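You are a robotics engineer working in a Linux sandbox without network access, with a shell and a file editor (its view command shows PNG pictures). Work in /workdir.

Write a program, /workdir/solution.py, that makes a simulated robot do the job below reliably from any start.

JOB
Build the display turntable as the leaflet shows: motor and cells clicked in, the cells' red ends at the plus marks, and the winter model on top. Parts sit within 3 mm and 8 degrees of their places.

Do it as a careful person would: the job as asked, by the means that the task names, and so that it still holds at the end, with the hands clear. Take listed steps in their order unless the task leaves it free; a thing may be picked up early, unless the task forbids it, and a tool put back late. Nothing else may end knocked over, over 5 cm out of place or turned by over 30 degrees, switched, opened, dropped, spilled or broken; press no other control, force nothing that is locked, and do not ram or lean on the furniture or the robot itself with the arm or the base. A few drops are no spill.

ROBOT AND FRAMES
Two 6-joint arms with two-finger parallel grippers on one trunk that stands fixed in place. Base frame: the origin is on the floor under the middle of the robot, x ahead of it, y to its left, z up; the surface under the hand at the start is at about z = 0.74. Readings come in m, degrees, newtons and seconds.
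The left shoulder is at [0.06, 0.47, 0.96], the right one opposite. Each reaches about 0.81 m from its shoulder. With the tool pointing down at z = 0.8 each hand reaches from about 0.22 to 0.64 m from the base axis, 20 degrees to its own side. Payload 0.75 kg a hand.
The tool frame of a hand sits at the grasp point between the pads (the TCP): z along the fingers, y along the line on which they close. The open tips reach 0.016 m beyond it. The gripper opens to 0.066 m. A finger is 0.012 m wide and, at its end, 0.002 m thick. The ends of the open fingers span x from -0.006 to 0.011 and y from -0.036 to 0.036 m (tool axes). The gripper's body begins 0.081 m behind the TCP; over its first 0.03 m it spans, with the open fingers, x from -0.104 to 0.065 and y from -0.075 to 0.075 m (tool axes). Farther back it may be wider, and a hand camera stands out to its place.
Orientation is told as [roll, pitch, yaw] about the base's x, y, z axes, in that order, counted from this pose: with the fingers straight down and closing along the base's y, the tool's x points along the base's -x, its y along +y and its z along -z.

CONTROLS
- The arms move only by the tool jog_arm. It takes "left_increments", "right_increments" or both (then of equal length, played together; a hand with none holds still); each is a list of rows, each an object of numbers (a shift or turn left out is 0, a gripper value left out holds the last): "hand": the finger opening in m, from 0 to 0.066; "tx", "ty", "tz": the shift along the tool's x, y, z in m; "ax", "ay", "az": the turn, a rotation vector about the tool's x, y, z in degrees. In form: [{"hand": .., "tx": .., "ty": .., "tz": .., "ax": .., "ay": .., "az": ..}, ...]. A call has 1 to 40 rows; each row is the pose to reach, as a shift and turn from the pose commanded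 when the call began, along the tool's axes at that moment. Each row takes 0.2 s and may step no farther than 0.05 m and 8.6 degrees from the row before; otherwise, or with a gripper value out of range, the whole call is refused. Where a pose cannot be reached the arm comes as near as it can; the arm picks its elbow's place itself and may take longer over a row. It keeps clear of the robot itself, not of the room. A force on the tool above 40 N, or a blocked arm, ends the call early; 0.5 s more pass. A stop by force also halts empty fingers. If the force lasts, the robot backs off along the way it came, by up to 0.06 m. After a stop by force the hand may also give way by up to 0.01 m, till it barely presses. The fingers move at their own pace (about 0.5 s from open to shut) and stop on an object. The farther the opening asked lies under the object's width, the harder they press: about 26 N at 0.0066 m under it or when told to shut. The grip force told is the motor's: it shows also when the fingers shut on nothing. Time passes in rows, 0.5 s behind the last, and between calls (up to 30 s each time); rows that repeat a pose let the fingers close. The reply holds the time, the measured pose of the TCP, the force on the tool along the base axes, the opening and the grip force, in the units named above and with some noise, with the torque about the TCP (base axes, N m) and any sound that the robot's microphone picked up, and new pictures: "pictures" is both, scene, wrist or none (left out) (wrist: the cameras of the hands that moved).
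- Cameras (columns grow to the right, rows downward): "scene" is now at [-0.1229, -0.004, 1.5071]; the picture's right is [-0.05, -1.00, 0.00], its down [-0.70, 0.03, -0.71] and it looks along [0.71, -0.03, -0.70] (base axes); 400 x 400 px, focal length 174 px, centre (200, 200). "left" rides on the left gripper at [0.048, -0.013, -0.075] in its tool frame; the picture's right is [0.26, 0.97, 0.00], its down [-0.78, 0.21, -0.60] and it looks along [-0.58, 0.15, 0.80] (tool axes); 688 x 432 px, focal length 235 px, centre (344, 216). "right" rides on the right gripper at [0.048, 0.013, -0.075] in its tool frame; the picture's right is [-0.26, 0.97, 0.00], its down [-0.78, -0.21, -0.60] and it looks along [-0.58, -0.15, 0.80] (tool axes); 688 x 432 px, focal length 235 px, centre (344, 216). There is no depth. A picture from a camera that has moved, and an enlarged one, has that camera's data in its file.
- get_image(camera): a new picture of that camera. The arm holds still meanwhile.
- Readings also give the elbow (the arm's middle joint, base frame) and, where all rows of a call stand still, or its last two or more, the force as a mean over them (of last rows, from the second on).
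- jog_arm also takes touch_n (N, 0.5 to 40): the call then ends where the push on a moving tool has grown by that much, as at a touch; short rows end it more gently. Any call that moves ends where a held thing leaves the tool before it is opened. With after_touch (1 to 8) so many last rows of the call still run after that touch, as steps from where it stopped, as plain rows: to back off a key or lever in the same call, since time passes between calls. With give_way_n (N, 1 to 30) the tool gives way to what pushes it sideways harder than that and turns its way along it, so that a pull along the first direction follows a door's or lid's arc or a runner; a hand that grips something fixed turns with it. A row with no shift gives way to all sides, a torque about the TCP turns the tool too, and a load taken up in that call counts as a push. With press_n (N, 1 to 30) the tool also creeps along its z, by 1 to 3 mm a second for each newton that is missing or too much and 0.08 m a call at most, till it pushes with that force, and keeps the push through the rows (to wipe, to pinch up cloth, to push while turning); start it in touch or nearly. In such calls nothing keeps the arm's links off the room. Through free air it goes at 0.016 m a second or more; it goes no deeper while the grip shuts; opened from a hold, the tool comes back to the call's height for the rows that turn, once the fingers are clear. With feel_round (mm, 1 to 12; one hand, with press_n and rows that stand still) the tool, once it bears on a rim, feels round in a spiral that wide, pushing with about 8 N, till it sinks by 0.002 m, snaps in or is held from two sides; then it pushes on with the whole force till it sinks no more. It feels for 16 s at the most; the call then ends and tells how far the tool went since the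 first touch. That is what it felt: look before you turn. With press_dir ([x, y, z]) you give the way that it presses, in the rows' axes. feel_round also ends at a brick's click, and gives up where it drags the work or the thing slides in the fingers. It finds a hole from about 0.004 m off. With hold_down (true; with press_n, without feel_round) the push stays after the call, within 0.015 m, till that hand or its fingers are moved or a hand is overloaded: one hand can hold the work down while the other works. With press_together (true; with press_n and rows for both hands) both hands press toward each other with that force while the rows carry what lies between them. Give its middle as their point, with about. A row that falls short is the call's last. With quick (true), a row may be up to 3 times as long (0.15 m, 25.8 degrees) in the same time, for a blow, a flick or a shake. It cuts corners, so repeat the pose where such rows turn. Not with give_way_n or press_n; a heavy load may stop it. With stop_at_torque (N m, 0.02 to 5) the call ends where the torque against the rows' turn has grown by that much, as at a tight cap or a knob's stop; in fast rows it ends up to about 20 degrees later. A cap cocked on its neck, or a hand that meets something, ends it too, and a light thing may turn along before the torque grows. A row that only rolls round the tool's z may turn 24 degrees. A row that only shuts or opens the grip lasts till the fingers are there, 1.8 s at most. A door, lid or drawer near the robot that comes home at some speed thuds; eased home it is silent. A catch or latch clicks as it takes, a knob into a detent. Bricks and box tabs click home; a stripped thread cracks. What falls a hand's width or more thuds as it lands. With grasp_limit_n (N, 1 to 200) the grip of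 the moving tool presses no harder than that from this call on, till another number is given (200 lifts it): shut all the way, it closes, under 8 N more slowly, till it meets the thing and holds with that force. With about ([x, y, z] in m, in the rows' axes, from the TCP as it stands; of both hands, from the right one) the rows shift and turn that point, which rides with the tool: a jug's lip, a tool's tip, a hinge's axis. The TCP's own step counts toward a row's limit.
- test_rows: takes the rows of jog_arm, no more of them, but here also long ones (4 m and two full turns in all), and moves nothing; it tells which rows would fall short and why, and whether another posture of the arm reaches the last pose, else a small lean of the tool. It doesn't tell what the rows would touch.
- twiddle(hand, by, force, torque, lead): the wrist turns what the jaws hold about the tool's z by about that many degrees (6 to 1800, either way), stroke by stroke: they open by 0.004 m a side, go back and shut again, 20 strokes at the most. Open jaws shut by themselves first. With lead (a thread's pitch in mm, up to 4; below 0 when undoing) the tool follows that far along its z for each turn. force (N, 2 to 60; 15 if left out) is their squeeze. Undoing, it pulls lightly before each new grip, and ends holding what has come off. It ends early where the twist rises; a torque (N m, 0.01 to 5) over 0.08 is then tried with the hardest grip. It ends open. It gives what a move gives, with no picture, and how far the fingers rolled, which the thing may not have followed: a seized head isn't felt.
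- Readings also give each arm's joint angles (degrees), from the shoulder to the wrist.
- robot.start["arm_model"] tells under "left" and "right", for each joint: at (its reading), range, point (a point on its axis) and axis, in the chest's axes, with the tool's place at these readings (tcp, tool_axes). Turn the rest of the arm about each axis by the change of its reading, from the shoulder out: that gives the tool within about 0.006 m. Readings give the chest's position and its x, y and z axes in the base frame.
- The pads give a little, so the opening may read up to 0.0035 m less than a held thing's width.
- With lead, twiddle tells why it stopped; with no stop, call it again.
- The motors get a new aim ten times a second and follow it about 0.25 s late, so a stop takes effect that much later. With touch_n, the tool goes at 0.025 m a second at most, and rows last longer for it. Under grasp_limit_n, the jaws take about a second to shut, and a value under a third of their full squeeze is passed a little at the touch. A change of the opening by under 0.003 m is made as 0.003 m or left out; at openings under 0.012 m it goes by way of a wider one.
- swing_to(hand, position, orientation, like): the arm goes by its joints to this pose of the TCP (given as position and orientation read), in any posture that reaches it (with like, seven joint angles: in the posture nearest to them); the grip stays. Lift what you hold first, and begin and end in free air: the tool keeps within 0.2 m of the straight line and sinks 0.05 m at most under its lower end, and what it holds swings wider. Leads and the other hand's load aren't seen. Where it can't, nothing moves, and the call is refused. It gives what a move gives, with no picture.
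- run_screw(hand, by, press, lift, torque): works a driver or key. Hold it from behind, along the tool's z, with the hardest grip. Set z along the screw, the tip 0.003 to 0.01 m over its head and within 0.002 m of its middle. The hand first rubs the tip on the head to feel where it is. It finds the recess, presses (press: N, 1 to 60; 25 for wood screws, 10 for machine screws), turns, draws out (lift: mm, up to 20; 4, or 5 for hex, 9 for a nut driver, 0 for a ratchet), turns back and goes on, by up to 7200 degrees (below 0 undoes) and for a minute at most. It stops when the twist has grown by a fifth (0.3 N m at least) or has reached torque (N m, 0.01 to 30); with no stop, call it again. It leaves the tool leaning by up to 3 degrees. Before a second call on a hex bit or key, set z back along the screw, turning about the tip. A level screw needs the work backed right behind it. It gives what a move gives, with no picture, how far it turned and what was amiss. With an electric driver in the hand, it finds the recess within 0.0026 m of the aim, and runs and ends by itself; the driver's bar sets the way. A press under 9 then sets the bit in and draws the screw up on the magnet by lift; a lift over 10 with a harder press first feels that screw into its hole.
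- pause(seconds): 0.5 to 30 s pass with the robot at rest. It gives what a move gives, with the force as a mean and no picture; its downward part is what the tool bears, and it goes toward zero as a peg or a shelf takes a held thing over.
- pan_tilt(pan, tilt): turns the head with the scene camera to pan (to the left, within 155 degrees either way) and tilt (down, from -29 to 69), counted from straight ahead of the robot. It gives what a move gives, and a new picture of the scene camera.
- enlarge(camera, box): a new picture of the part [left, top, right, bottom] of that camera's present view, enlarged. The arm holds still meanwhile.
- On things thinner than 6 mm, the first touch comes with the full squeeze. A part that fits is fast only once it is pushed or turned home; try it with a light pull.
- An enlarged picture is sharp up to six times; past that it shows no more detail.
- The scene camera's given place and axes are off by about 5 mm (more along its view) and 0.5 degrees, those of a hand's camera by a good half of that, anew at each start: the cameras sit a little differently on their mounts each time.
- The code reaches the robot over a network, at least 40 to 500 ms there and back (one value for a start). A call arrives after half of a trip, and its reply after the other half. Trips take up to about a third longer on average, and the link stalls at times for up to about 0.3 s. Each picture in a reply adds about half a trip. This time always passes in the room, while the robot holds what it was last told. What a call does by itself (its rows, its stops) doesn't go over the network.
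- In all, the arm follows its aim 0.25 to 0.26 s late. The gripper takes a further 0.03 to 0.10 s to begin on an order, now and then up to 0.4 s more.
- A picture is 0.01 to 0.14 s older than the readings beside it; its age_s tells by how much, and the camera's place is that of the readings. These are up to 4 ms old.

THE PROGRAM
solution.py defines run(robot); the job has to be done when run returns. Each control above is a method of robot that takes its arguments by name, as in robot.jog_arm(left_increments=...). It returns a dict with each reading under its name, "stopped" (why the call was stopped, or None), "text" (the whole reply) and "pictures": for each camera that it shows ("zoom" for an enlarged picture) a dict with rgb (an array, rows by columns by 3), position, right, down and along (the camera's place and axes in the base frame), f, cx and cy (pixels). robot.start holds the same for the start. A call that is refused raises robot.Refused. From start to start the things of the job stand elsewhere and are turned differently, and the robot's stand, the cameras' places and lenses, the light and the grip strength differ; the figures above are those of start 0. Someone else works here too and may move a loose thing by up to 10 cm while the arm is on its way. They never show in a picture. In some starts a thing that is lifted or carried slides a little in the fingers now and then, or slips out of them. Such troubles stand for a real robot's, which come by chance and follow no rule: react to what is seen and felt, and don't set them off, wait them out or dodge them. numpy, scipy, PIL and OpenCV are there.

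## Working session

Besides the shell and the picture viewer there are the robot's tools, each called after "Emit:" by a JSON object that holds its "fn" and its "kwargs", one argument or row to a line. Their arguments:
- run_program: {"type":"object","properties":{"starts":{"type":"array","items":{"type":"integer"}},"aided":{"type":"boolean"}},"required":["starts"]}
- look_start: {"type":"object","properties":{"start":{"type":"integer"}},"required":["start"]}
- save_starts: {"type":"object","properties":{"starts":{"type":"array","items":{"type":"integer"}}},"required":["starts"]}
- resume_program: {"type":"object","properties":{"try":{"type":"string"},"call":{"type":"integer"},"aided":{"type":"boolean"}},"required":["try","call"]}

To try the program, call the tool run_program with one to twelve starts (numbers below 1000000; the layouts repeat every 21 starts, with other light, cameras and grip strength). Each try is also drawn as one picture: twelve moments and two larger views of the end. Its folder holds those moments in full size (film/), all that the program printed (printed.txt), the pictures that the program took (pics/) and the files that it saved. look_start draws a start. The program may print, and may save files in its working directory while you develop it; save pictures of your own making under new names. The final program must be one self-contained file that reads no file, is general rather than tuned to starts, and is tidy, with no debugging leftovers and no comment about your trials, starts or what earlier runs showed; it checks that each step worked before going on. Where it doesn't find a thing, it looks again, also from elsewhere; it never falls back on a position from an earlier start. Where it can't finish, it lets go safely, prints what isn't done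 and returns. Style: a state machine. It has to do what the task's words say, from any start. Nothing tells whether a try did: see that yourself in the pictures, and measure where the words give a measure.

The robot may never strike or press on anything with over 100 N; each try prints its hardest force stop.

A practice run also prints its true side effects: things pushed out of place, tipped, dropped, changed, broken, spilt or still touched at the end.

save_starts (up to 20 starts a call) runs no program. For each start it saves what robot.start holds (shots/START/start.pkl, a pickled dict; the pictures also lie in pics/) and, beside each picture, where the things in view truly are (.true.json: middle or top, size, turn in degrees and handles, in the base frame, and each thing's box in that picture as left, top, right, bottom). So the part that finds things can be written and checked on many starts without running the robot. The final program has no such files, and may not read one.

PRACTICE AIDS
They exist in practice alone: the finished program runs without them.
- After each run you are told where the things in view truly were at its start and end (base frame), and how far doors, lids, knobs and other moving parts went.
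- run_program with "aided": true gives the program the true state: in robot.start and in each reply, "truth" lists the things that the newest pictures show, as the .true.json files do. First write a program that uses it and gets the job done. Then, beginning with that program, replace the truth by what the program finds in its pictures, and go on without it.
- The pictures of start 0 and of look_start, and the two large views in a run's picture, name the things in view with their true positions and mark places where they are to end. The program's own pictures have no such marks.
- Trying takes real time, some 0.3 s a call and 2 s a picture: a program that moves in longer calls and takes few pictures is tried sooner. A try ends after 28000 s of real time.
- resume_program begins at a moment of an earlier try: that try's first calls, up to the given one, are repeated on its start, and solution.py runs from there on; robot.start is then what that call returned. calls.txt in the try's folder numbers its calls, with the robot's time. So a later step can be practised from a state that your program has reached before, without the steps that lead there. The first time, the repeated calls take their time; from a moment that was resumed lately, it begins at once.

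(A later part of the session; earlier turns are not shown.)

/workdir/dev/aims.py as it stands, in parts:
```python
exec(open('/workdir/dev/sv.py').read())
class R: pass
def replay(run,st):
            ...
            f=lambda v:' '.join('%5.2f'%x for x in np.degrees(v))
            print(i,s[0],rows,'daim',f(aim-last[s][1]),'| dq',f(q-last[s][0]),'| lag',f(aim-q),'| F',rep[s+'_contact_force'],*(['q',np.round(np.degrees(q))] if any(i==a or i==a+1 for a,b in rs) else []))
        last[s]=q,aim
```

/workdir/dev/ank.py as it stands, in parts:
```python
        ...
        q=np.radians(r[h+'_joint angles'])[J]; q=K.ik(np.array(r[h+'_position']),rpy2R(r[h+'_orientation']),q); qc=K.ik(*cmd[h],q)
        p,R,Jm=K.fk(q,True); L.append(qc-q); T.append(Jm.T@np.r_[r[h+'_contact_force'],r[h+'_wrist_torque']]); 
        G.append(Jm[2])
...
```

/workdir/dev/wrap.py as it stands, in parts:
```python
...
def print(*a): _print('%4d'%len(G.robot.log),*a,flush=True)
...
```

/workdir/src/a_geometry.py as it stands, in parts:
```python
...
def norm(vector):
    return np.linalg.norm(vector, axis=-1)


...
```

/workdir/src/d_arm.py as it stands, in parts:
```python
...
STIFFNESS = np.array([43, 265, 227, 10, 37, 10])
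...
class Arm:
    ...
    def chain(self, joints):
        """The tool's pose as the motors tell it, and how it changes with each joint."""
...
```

```bash
cd /workdir; cat > /tmp/t.py <<'E'
import sys; sys.path.insert(0,'/workdir/dev')
from aims import *
out,A=replay('017',4)
for side in ('left','right'):
    a=A[side]; D=[]
    for i,s,rows,q,aim,rep in out:
        if s!=side: continue
        J=a.chain(q)[1]; tau=-J.T@np.r_[rep[s+'_wrist_torque'],rep[s+'_contact_force']]
        D.append(np.r_[i,np.degrees(aim-q),np.degrees(tau/STIFFNESS),np.degrees(q),norm(np.array(rep[s+'_contact_force']))])
    D=np.array(D); print(side)
    for k in range(0,len(D),35):
        d=D[k:k+35]; f=lambda v:' '.join('%5.2f'%x for x in v)
        print('%4d'%d[0,0],'lag',f(np.median(d[:,1:7],0)),'| lag-tau/K',f(np.median(d[:,1:7]-d[:,7:13],0)),'| sd',f(np.std(d[:,1:7]-d[:,7:13],0)),'q',np.round(np.median(d[:,13:19],0)))
E
python3 /tmp/t.py; python3 dev/aims.py 017 4 121-141 | cut -c1-160
```

```text
left
   1 lag -0.00 -0.29 -0.39 -0.05 -0.16 -0.11 | lag-tau/K -0.01 -0.49 -0.23 -0.06  0.22 -0.02 | sd  0.28  0.65  0.34  0.62  1.25  0.28 q [ 50.  27. 108.   1.  42.   2.]
 168 lag  0.30 -0.20 -0.13 -0.42 -0.64  0.44 | lag-tau/K  0.13 -0.28  0.01 -0.21  0.11  0.61 | sd  0.29  0.39  0.28  0.45  0.65  0.39 q [ 30.  31. 106. -17.  44.  35.]
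 208 lag  0.12 -0.20  0.04 -0.13 -0.49  0.29 | lag-tau/K  0.21 -0.47  0.06 -0.03  0.28  0.31 | sd  0.38  0.47  0.27  0.59  0.70  0.36 q [ 67.  39.  90. -18.  50. -13.]
 248 lag -0.02  0.51 -0.20  0.03  0.23 -0.01 | lag-tau/K  0.01  0.47 -0.11 -0.09  0.61  0.02 | sd  0.35  0.45  0.25  0.49  0.61  0.31 q [ 60.  35.  86.   2.  55. -56.]
 298 lag -0.07  0.49 -0.19 -0.62 -0.07  0.27 | lag-tau/K -0.04  0.35 -0.14 -0.39  0.43  0.29 | sd  0.35  0.57  0.22  0.61  0.90  0.33 q [41. 36. 86.  1. 54. -5.]
 340 lag -0.00  0.55 -0.06 -0.52  0.02  0.29 | lag-tau/K  0.10  0.33 -0.08 -0.28  0.32  0.36 | sd  0.45  0.55  0.29  0.50  0.82  0.35 q [ 51.  39.  86.   1.  53. -55.]
 389 lag  0.27  0.61 -0.16 -0.77  0.08  0.73 | lag-tau/K -0.17  0.10 -0.21 -1.35  0.29  0.72 | sd  0.56  0.60  0.33  0.97  1.48  0.36 q [ 41.  32. 101.   2.  40. -11.]
 439 lag  0.06 -0.74 -0.11 -0.99  0.17  0.85 | lag-tau/K  0.05 -0.53 -0.15 -0.98 -0.01  0.87 | sd  0.30  0.61  0.21  0.47  0.88  0.35 q [ 42.  30. 104.   1.  38. -11.]
 482 lag  0.03  0.43 -0.17 -0.97 -0.08  0.70 | lag-tau/K -0.02  0.06 -0.32 -1.02  0.11  0.72 | sd  0.39  0.57  0.42  0.80  1.35  0.27 q [ 42.  31. 104.   1.  38. -10.]
 521 lag  0.15  0.41 -0.37 -0.92  0.27  0.67 | lag-tau/K  0.12  0.38 -0.33 -0.90  0.57  0.73 | sd  0.34  0.45  0.21  0.33  0.54  0.44 q [47. 28. 98.  4. 37. -9.]
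 564 lag -0.00  0.41 -0.07 -0.92 -0.10  0.69 | lag-tau/K  0.08  0.11 -0.19 -1.05  0.27  0.69 | sd  0.44  0.51  0.27  0.70  0.91  0.63 q [47. 29. 99.  4. 35. -9.]
 607 lag  0.02 -0.64 -0.16 -2.23  0.11  1.91 | lag-tau/K -0.09 -0.50 -0.16 -2.13 -0.14  1.90 | sd  0.41  0.34  0.14  0.57  0.30  0.60 q [ 47.  23. 111.   9.  15. -13.]
 648 lag -0.04 -0.54 -0.11 -2.79  0.04  2.56 | lag-tau/K -0.02 -0.39 -0.13 -3.04 -0.09  2.54 | sd  0.36  0.47  0.18  2.54  0.49  2.56 q [ 46.  23. 116.  19.   6. -23.]
 687 lag  0.02  0.18 -0.06 -7.65 -0.16  7.45 | lag-tau/K  0.07  0.09 -0.06 -7.59 -0.11  7.51 | sd  0.38  0.45  0.13  1.97  0.25  1.99 q [ 46.  22. 116.  28.   5. -32.]
 730 lag -0.00  0.08 -0.03 -6.97 -0.07  6.71 | lag-tau/K -0.02  0.10 -0.07 -6.97 -0.17  7.06 | sd  0.44  0.46  0.13  2.44  0.30  2.30 q [ 46.  22. 116.  27.   5. -31.]
 769 lag -0.22  0.20 -0.07 -5.75  0.05  5.36 | lag-tau/K -0.19  0.12 -0.11 -5.70 -0.02  5.23 | sd  0.38  0.27  0.27 15.86  0.31 16.08 q [ 46.  23. 116.  32.   4. -37.]
 808 lag -0.04  0.18  0.15  3.86 -0.14 -4.33 | lag-tau/K -0.17 -0.34  0.10  3.56 -0.23 -4.67 | sd  0.31  0.45  0.13  7.49  0.23  7.69 q [  46.   22.  119.   97.    2. -101.]
 847 lag -0.15  0.32  0.08 -0.62  0.06  0.33 | lag-tau/K -0.13  0.10 -0.01 -0.78  0.50  0.34 | sd  0.46  0.57  0.40  0.65  1.06  0.35 q [43. 30. 93.  2. 49.  4.]
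 964 lag -0.13 -1.29 -0.27 -1.56  0.10  0.84 | lag-tau/K -0.07 -1.10 -0.23 -1.54  0.15  0.77 | sd  0.33  0.66  0.22  0.56  0.85  0.25 q [11. 39. 88.  2. 51. 80.]
1003 lag -0.20  0.29 -0.10 -1.35  0.38  0.77 | lag-tau/K -0.00 -0.12 -0.29 -0.91  0.08  0.66 | sd  0.39  0.39  0.24  0.85  0.98  0.35 q [37. 32. 97.  9. 33. 69.]
1048 lag -0.08  0.19 -0.07 -1.12 -0.08  0.53 | lag-tau/K -0.29 -0.29 -0.20 -1.08  0.23  0.46 | sd  0.40  0.59  0.29  0.71  1.05  0.37 q [37. 34. 98.  8. 33. 69.]
1089 lag -0.26 -0.02 -0.14 -1.08  0.21  0.52 | lag-tau/K -0.18 -0.10 -0.15 -0.93  0.41  0.63 | sd  0.34  0.49  0.24  0.67  0.68  0.39 q [ 43.  28. 100.   9.  43.   5.]
1127 lag -0.22  0.41 -0.09 -0.88  0.06  0.43 | lag-tau/K -0.33  0.26 -0.10 -0.93  0.35  0.61 | sd  0.28  0.42  0.19  0.56  0.72  0.25 q [ 50.  25. 119.   2.  39.   4.]
1170 lag  0.07  0.39 -0.35 -1.02 -0.77  0.56 | lag-tau/K -0.18 -0.14 -0.09 -1.28  1.96  0.77 | sd  0.34  0.23  0.17  0.53  0.87  0.30 q [ 44.  27. 108.  25.  39.   3.]
1209 lag  0.26  0.20 -0.25 -1.15 -0.01  0.70 | lag-tau/K -0.25  0.08 -0.20 -1.68  0.54  0.72 | sd  0.33  0.54  0.17  0.66  0.79  0.27 q [ 44.  28. 107.  25.  39.   4.]
1249 lag -0.23  0.06 -0.19 -1.20 -0.11  0.35 | lag-tau/K  0.01 -0.12 -0.27 -1.40  0.50  0.49 | sd  0.49  0.63  0.37  0.68  1.03  0.54 q [ 27.  51.  64.   2.  40. -11.]
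1287 lag -0.24  0.02  0.10 -0.71 -0.22  0.09 | lag-tau/K -0.21 -0.15  0.03 -0.41  0.87  0.25 | sd  0.44  0.48  0.38  0.84  1.00  0.30 q [ 54.  51.  63.  -5.  62. -25.]
1326 lag -0.08 -1.08  0.18 -0.44 -0.04  0.19 | lag-tau/K  0.02 -0.89  0.40 -1.21  0.18  0.12 | sd  0.72  0.82  0.93  1.05  0.13  0.60 q [ 54.  47.  62.  -5.  67. -26.]
right
   2 lag  0.11 -2.09 -0.31 -0.06 -0.03  0.02 | lag-tau/K  0.17 -1.94 -0.27  0.29 -1.11  0.10 | sd  0.37  1.36  0.87  0.91  1.77  0.42 q [49. 53. 56. -4. 61.  2.]
 102 lag  0.53 -2.04  0.46  0.14 -0.68  1.07 | lag-tau/K  0.52 -2.11  0.66  0.32 -1.59  1.09 | sd  0.52  1.41  0.81  0.67  2.53  0.19 q [49. 51. 58. -3. 64. -1.]
 141 lag  0.34 -0.63  0.95 -0.34 -0.95  0.99 | lag-tau/K  0.41 -0.85  1.30 -0.21 -0.72  0.93 | sd  0.46  0.84  0.93  0.73  1.61  0.44 q [ 19.  39.  85.  16.  36. -40.]
1373 lag  0.32 -1.68  0.98 -0.71 -0.97  1.23 | lag-tau/K  0.28 -1.31  1.26 -0.69 -0.56  1.22 | sd  0.56  0.75  0.25  0.58  1.29  0.43 q [ 19.  39.  85.  16.  35. -40.]
1420 lag  0.23 -0.69  0.87 -0.59 -0.90  1.10 | lag-tau/K  0.29 -0.50  1.11 -0.82 -0.10  1.16 | sd  0.39  0.76  0.28  0.53  1.30  0.37 q [ 19.  38.  85.  15.  36. -39.]
1455 lag  0.18 -0.59  0.96 -0.58 -0.88  1.03 | lag-tau/K  0.29 -0.65  1.21 -0.52 -0.31  0.97 | sd  0.53  0.73  0.33  0.58  1.28  0.49 q [ 19.  39.  85.  16.  35. -40.]
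1503 lag  0.07 -0.23 -0.53  0.06 -0.04  0.89 | lag-tau/K  0.00 -0.15 -0.12 -0.20 -0.22  0.89 | sd  0.51  0.82  1.04  0.66  1.85  0.26 q [61. 58. 39. -5. 59.  6.]
1541 lag  0.22 -0.17 -0.76  0.23  0.26  0.77 | lag-tau/K  0.09  0.18 -0.51  0.31  1.52  0.69 | sd  0.49  0.69  0.54  0.53  1.85  0.27 q [61. 59. 39. -5. 58.  6.]
121 r 2 daim -0.00 -0.00 -0.10  0.02 -0.84  0.00 | dq  0.02 -0.03 -0.22  0.12 -0.15 -0.03 | lag  0.47 -0.39  0.81  0.04 -1.13  0.97 | F [-5.2, -6.8, 0.2] q [49.
122 r 1 daim  0.00 -0.00  0.00  0.00  0.00 -0.00 | dq -0.04  0.00 -0.01 -0.11 -0.09  0.01 | lag  0.51 -0.39  0.82  0.14 -1.04  0.96 | F [-0.9, -3.1, 1.7] q [49.
123 r 2 daim -0.06 -3.53 -2.40 -0.19  2.49 -0.41 | dq  0.03 -0.03 -2.34 -0.00  2.65 -0.49 | lag  0.42 -3.88  0.76 -0.04 -1.20  1.04 | F [1.9, 2.3, -10.2]
124 r 5 daim  0.00 -1.36 -3.96 -0.02  5.59 -0.49 | dq -0.00 -0.16 -3.52  0.05  5.07 -0.26 | lag  0.43 -5.08  0.32 -0.10 -0.68  0.81 | F [6.5, 8.1, -12.3]
125 r 3 daim  0.00  1.07 -2.77 -0.06  2.65 -0.26 | dq -0.12 -0.11 -2.90  0.12  2.68 -0.67 | lag  0.54 -3.91  0.45 -0.28 -0.71  1.23 | F [1.6, 2.8, -10.0]
126 r 5 daim 14.90 -0.33  4.51 -2.46 -4.19 16.24 | dq 15.15  0.28  5.34 -2.60 -4.00 15.95 | lag  0.30 -4.52 -0.38 -0.15 -0.90  1.52 | F [4.4, 10.1, -13.3]
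127 r 1 daim -0.57  0.18  3.14  0.20 -3.99  0.15 | dq -0.75  0.01  2.55 -0.09 -4.10  0.40 | lag  0.48 -4.34  0.20  0.14 -0.79  1.27 | F [8.5, 17.5, -13.2]
128 r 4 daim  0.57  0.65 -0.08 -0.00 -0.41  0.02 | dq  0.47 -0.07  0.57 -0.03 -0.78  0.34 | lag  0.58 -3.62 -0.44  0.17 -0.41  0.95 | F [6.2, 11.7, -11.7]
129 r 4 daim  0.00 -0.48 -0.01  0.19 -0.02  0.01 | dq -0.01 -0.11  0.02  0.15  0.03 -0.38 | lag  0.59 -3.99 -0.47  0.20 -0.47  1.35 | F [3.3, 6.7, -12.5]
130 r 3 daim  0.00 -0.21 -0.01  0.14 -0.07  0.00 | dq  0.03 -0.11  0.14 -0.02 -0.44  0.16 | lag  0.56 -4.10 -0.62  0.37 -0.10  1.18 | F [8.0, 16.3, -13.0]
131 r 3 daim  0.00 -0.27 -0.00  0.02 -0.10  0.00 | dq -0.00 -0.02 -0.07  0.11  0.06 -0.06 | lag  0.56 -4.35 -0.55  0.28 -0.26  1.25 | F [7.2, 12.4, -12.8]
132 r 3 daim -0.00 -0.11 -0.00  0.00  0.15 -0.00 | dq  0.00 -0.03 -0.13  0.13  0.23  0.03 | lag  0.56 -4.44 -0.43  0.15 -0.34  1.22 | F [6.2, 15.0, -13.2]
133 r 3 daim -0.00  0.06 -0.01  0.00  0.14 -0.00 | dq -0.01 -0.07 -0.10 -0.04  0.39 -0.02 | lag  0.57 -4.30 -0.34  0.19 -0.59  1.23 | F [3.4, 7.3, -11.6]
134 r 3 daim -0.00  0.05 -0.01  0.00 -0.34 -0.00 | dq -0.00  0.00 -0.28  0.17 -0.38 -0.07 | lag  0.57 -4.26 -0.06  0.02 -0.55  1.30 | F [6.2, 14.2, -11.5]
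135 r 2 daim -0.00  0.14 -0.00  0.00  0.63 -0.01 | dq -0.00 -0.09  0.16 -0.11  0.06  0.24 | lag  0.58 -4.03 -0.23  0.14  0.02  1.05 | F [6.2, 12.3, -11.5]
136 r 2 daim  0.00 -0.08 -0.00 -0.00  0.02  0.00 | dq  0.01 -0.04  0.01 -0.20  0.07 -0.00 | lag  0.57 -4.07 -0.24  0.34 -0.03  1.05 | F [6.7, 12.6, -12.6]
137 r 2 daim  0.00 -0.01 -0.00 -0.00  0.08  0.00 | dq -0.02 -0.08  0.07  0.06  0.20 -0.06 | lag  0.59 -4.00 -0.31  0.28 -0.15  1.11 | F [5.2, 8.2, -12.4]
138 r 2 daim -0.00  4.13 -0.01  0.49 -0.92  0.03 | dq -0.00  0.76  0.04  0.38 -0.47  0.07 | lag  0.59 -0.62 -0.36  0.39 -0.60  1.07 | F [-3.0, -6.9, -4.5]
139 r 2 daim -0.00  0.77 -0.00 -0.61 -0.71  0.03 | dq  0.06  0.19 -0.06 -0.28 -0.68  0.13 | lag  0.53 -0.04 -0.30  0.06 -0.62  0.97 | F [-1.8, -2.9, 4.9]
140 r 2 daim  0.00  0.16 -0.00  0.60 -0.06  0.00 | dq  0.00  0.00  0.00  0.00  0.00  0.00 | lag  0.53  0.13 -0.30  0.66 -0.68  0.98 | F [-5.1, -10.3, 3.7]
141 r 2 daim -0.00  0.30  0.00 -0.00  0.00  0.00 | dq  0.00  0.01 -0.01 -0.01  0.02  0.11 | lag  0.53  0.42 -0.29  0.67 -0.70  0.87 | F [-1.9, -3.1, 7.0]
```

```bash
cd /workdir; wc -l src/*.py dev/*.py; cat src/a_geometry.py src/b_shapes.py
```

```text
    98 src/a_geometry.py
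   157 src/b_shapes.py
   260 src/c_vision.py
    84 src/c_vision2.py
   309 src/d_arm.py
   182 src/e_parts.py
   151 src/f_survey.py
    87 src/g_plan.py
   469 src/h_builder.py
    22 dev/aims.py
     6 dev/an12.py
    50 dev/an7.py
    33 dev/an7b.py
    21 dev/ank.py
    37 dev/basemodel.py
    30 dev/dbg.py
    31 dev/dry.py
    28 dev/e1.py
    28 dev/e2.py
    28 dev/e3.py
    22 dev/e4.py
    19 dev/e5.py
    20 dev/e6.py
    74 dev/fitbase.py
    37 dev/fitfinger.py
    47 dev/fitgen.py
    24 dev/fitparts.py
    39 dev/fitsmall.py
    31 dev/kin.py
    24 dev/lay.py
    53 dev/lib0.py
     9 dev/lv.py
    24 dev/mktpl.py
    14 dev/mont.py
    17 dev/ortho.py
    15 dev/plot.py
    21 dev/sv.py
    30 dev/t1.py
    32 dev/tank.py
   125 dev/vis0.py
    96 dev/wrap.py
    86 dev/x1.py
    16 dev/x1a.py
    18 dev/x2.py
    19 dev/x3.py
    69 dev/x4.py
  3092 total
"""Builds the display turntable in the leaflet's order: cells, motor, gears, rollers, platter, model.

The scene camera finds the things, the hand cameras fit their shapes, and a state machine
fetches, seats and checks one part after the other.  Lengths are metres and angles radians,
except in the shapes, which are drawn in millimetres.
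"""
import copy
import enum
import itertools
from dataclasses import dataclass

import cv2
import numpy as np
from scipy import ndimage, optimize
from scipy.spatial import ConvexHull

MM, DEG = 1e-3, np.pi / 180
X, Y, Z = np.eye(3)
TOOL_DOWN = np.diag([-1., 1., -1.])


class Trouble(Exception):
    """A step did not work; the state machine decides what to do about it."""


# ---------------------------------------------------------------- geometry

def turn(vector):
    return cv2.Rodrigues(np.array(vector, float))[0]


def turn_vector(rotation):
    return cv2.Rodrigues(np.ascontiguousarray(rotation))[0].ravel()


def frame(place=(0, 0, 0), rotation=np.eye(3)):
    pose = np.eye(4)
    pose[:3, :3], pose[:3, 3] = rotation, place
    return pose


def flat(x, y, z=0., yaw=0.):
    return frame((x, y, z), turn(Z * yaw))


def inverse(pose):
    return frame(-pose[:3, :3].T @ pose[:3, 3], pose[:3, :3].T)


def carry(pose, points):
    return np.asarray(points) @ pose[:3, :3].T + pose[:3, 3]


def nudged(pose, change):
    """The pose turned about its own origin by change[:3] and shifted by change[3:], in the outer axes."""
    return frame(pose[:3, 3] + change[3:6], turn(change[:3]) @ pose[:3, :3])


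def shifted(pose, shift):
    return frame(pose[:3, 3] + shift, pose[:3, :3])


def difference(pose, origin):
    return np.r_[turn_vector(pose[:3, :3] @ origin[:3, :3].T), pose[:3, 3] - origin[:3, 3]]


def norm(vector):
    return np.linalg.norm(vector, axis=-1)


def unit(vector):
    return vector / np.maximum(norm(vector), 1e-12)[..., None]


def heading(vector):
    return np.arctan2(vector[1], vector[0])


def wrapped(angle):
    return (angle + np.pi) % (2 * np.pi) - np.pi


def between(a, b):
    """The shortest rotation vector that takes direction a to direction b."""
    cross = np.cross(a, b)
    return unit(cross) * np.arctan2(norm(cross), a @ b)


def apart(pose, other):
    """The level distance between two poses."""
    return norm(pose[:2, 3] - other[:2, 3])


def spread(degrees, millimetres):
    """Standard deviations of a pose: three turns and three shifts."""
    return np.r_[np.broadcast_to(degrees, 3) * DEG, np.broadcast_to(millimetres, 3) * MM]


# ---------------------------------------------------------------- shapes

PAINTS = dict(table=(165, 165, 165), dark=(30, 30, 30), floor=(125, 125, 125), post=(85, 85, 85),
              steel=(120, 120, 120), bed=(55, 55, 55), finger=(25, 25, 25), red=(160, 45, 35),
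              green=(40, 90, 55), orange=(170, 80, 30), yellow=(180, 140, 30), white=(190, 184, 170),
              brass=(120, 90, 20), felt=(125, 40, 48), bore=(85, 80, 70), winter=(150, 150, 150), hidden=(0, 0, 0))
PAINT = {name: index for index, name in enumerate(PAINTS)}
COLOURS = np.array(list(PAINTS.values()), float)
ALONG_X = frame(rotation=np.array([[0, 0, 1], [1, 0, 0], [0, 1, 0]]))


class Shape:
    """A closed surface of flat, painted faces."""

    def __init__(self):
        self.corners, self.faces, self.paints = [], [], []

    def add(self, corners, faces, paints, pose):
        self.faces += [np.array(face) + len(self.corners) for face in faces]
        self.paints += [PAINT[paint] for paint in np.broadcast_to(paints, len(faces))]
        self.corners += list(carry(pose, np.array(corners) * MM))
        return self

    def lathe(self, profile, paints, pose=np.eye(4), sides=32):
        """Turns (radius, height) points about z: a solid if they begin on the axis, else a ring."""
        solid = profile[0][0] == 0
        paints = list(np.broadcast_to(paints, len(profile) - solid))
        rings = profile[1:-1] if solid else profile
        angles, grow = np.arange(sides) * 2 * np.pi / sides, 2 / (1 + np.cos(np.pi / sides))
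        corners = [(r * grow * np.cos(a), r * grow * np.sin(a), z) for r, z in rings for a in angles]
        faces, painted = [], []
        for j in range(len(rings) - solid):
            low, high = j * sides, (j + 1) % len(rings) * sides
            faces += [(low + i, low + (i + 1) % sides, high + (i + 1) % sides, high + i) for i in range(sides)]
            painted += [paints[j + solid]] * sides
        if solid:
            faces += [range(sides - 1, -1, -1), range(len(corners) - sides, len(corners))]
            painted += [paints[0], paints[-1]]
        return self.add(corners, faces, painted, pose)

    def prism(self, outline, low, high, paint, pose=np.eye(4)):
        n = len(outline)
        faces = [range(n - 1, -1, -1), range(n, 2 * n)] + [(i, (i + 1) % n, n + (i + 1) % n, n + i) for i in range(n)]
        return self.add([(x, y, z) for z in (low, high) for x, y in outline], faces, paint, pose)

    def hull(self, corners, paint, pose=np.eye(4)):
        corners = np.array(corners, float)
        hull = ConvexHull(corners)
        faces = [face if np.cross(*np.diff(corners[face], axis=0)) @ plane[:3] > 0 else face[::-1]
                 for face, plane in zip(hull.simplices, hull.equations)]
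        return self.add(corners, faces, paint, pose)

    def done(self):
        self.corners, self.paints = np.array(self.corners), np.array(self.paints)
        loops = [(face, np.roll(face, -1)) for face in self.faces]
        self.normals = unit(np.array([np.cross(self.corners[a], self.corners[b]).sum(0) for a, b in loops]))
        self.anchors = self.corners[[face[0] for face in self.faces]]
        owner = {edge: index for index, loop in enumerate(loops) for edge in zip(*loop)}
        self.edges = np.array([(a, b, index, owner[b, a]) for (a, b), index in owner.items() if a < b])
        return self


def oblong(x, y):
    return [(-x, -y), (x, -y), (x, y), (-x, y)]


def spot(x, y, z=0., degrees=0.):
    return flat(x * MM, y * MM, z * MM, degrees * DEG)


FLOOR = 8 * MM
POST, RING, BAYS, FORKS = (-33.23, 33.23), (-57.23, 33.23), (-30, -60), (90, 210, 330)


def base_shape():
    """Origin: on the floor plate under the spindle; +x toward the plus marks, -y toward the switch."""
    shape = Shape().lathe([(0, -8), (89, -8), (89, 0), (0, 0)], 'floor', sides=48)
    shape.lathe([(92, 0), (92, 13.9), (88, 13.9), (88, 0)], 'dark', sides=96)
    for place, radius, top in (((0, 0), 4, 50), (POST, 3, 33)):
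        shape.lathe([(0, 0), (2 * radius, 0), (2 * radius, 18), (0, 18)], ['post', 'post', 'floor'], spot(*place))
        shape.lathe([(0, 18), (radius, 18), (radius, top - 2.3), (radius - 1.15, top), (0, top)], 'steel', spot(*place), 20)
    shape.lathe([(15.45, 0), (15.45, 6.9), (13.7, 6.9), (12.33, 5.5), (12.33, 0)], 'dark', spot(*RING))
    half = [(6.45, 0), (6.45, 30.85), (4.6, 30.85), (2.9, 28.4), (2.9, 24.35)]
    for degrees, (low, high) in itertools.product(FORKS, ((63.1, 66.35), (77.7, 81))):
        shape.prism(half + [(-y, z) for y, z in half[::-1]], low, high, 'dark', spot(0, 0, 0, degrees) @ ALONG_X)
    for y in BAYS:
        shape.prism(oblong(25.2, 4.05), 0, 1.2, 'bed', spot(0, y))
        for degrees, x in itertools.product((0, 180), (-18, 18)):
            clip = [(7.65, 0), (10.55, 0), (10.55, 10.7), (9.1, 10.7), (7.65, 8.7)]
            shape.prism(clip, x - 2.9, x + 2.9, 'dark', spot(0, y, 0, degrees) @ ALONG_X)
        for degrees in (90, 270):
            contact = [(25.75, 0), (26.65, 0), (26.65, 11), (28.7, 13.8), (27.8, 14.3), (25.75, 11)]
            shape.prism(contact, -5.8, 5.8, 'steel', spot(0, y, 0, degrees) @ ALONG_X)
        shape.prism(oblong(6.5, 1.58), 0, .15, 'red', spot(38, y)).prism(oblong(1.58, 6.5), 0, .15, 'red', spot(38, y))
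        shape.prism(oblong(6.5, 1.58), 0, .15, 'bed', spot(-38, y))
    return shape.prism(oblong(8.8, 2), 2.2, 9.5, 'red', spot(0, -92.4)).done()


def cell_shape():
    """Along x, the red end at +x."""
    profile = [(0, -25), (6.4, -25), (7, -24.4), (7, 9), (7, 23), (6.4, 23.6), (2.6, 23.6), (2.6, 25), (0, 25)]
    return Shape().lathe(profile, ['steel', 'green', 'green', 'red', 'red', 'red', 'steel', 'steel'], ALONG_X, 24).done()


def roller_shape():
    half = [(0, 9.5), (2.5, 9.5), (2.5, 5), (7.6, 5), (9, 3.6)]
    paints = ['steel'] * 2 + ['orange'] * 5 + ['steel'] * 2
    return Shape().lathe([(r, -x) for r, x in half] + half[::-1], paints, ALONG_X, 24).done()


def motor_shape():
    shape = Shape().lathe([(0, 0), (10.9, 0), (12, 1.1), (12, 15.9), (10.9, 17), (0, 17)], 'steel')
    return shape.lathe([(0, 18), (6, 18), (6, 24), (0, 24)], 'brass', sides=24).done()


def gear_shape(radius, hub, bore, paint):
    """The disc's radius is taken halfway up the teeth."""
    profile = [(radius, 0), (radius, 5.3), (hub, 5.3), (hub, 13), (bore, 13), (bore, 0)]
    return Shape().lathe(profile, [paint] * 4 + ['bore', paint], sides=40).done()


def platter_shape():
    shape = Shape().lathe([(0, 0), (91, 0), (91, 21), (87, 21), (0, 21)], ['dark'] * 3 + ['felt'], sides=96)
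    return shape.lathe([(0, 21), (18, 21), (18, 35), (16, 37), (0, 37)], 'dark').done()


def model_shape():
    """Origin: under the middle of the mount; the gun points along -y."""
    shape = Shape().lathe([(0, 0), (25, 0), (25, 20), (0, 20)], 'yellow').prism(oblong(23.5, 46), 20, 26, 'dark')
    hull = [(25, -40, 26), (25, 49, 26), (25, 49, 39.5), (25, -25, 39.5), (25, -40, 36), (15, -50, 33), (15, -50, 26)]
    turret = [(16, -11, 39.5), (7, -22, 39.5), (16, 22, 39.5), (14.5, -10, 51), (6, -21, 51), (14.5, 20, 51)]
    for piece in (hull, turret, [(1.5, y, z) for y in (-83, -21) for z in (44.5, 47)]):
        shape.hull(piece + [(-x, y, z) for x, y, z in piece], 'winter')
    return shape.done()


def fingertips_shape(gap):
    """In the grip frame: the origin lies between the ends of the fingers, which point along z."""
    finger = [(x, y, 0) for x in (-5, 5) for y in (-.13, 1.5)]
    finger += [(-20.8, 4.35, -45), (14.1, 4.35, -45), (14.1, 21.7, -45), (-20.8, 14.2, -45)]
    shape = Shape()
    for side in (1, -1):
        shape.hull(np.array(finger) * (1, side, 1), 'finger', frame(Y * side * gap / 2))
    shape.done().paints[shape.normals[:, 2] < -.9] = PAINT['hidden']
    return shape


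def hand_shape(gap):
    """All that the hand hides from its own camera, in the grip frame."""
    finger = [(x, y, 0) for x in (-5, 5) for y in (-.13, 1.5)] + [(-33, 7.5, -78), (16, 5, -52), (16, 25.5, -52), (-33, 30, -78)]
    root = [(x, y, z) for x, z in ((14, -49), (25, -60), (25, -75), (-33, -78)) for y in (7, 38)]
    shape = Shape().prism(oblong(28, 62), -88, -76, 'hidden', spot(-10, 0))
    for side, piece in itertools.product((1, -1), (finger, root)):
        shape.hull(np.array(piece) * (1, side, 1), 'hidden', frame(Y * side * gap / 2))
    return shape.done()
```

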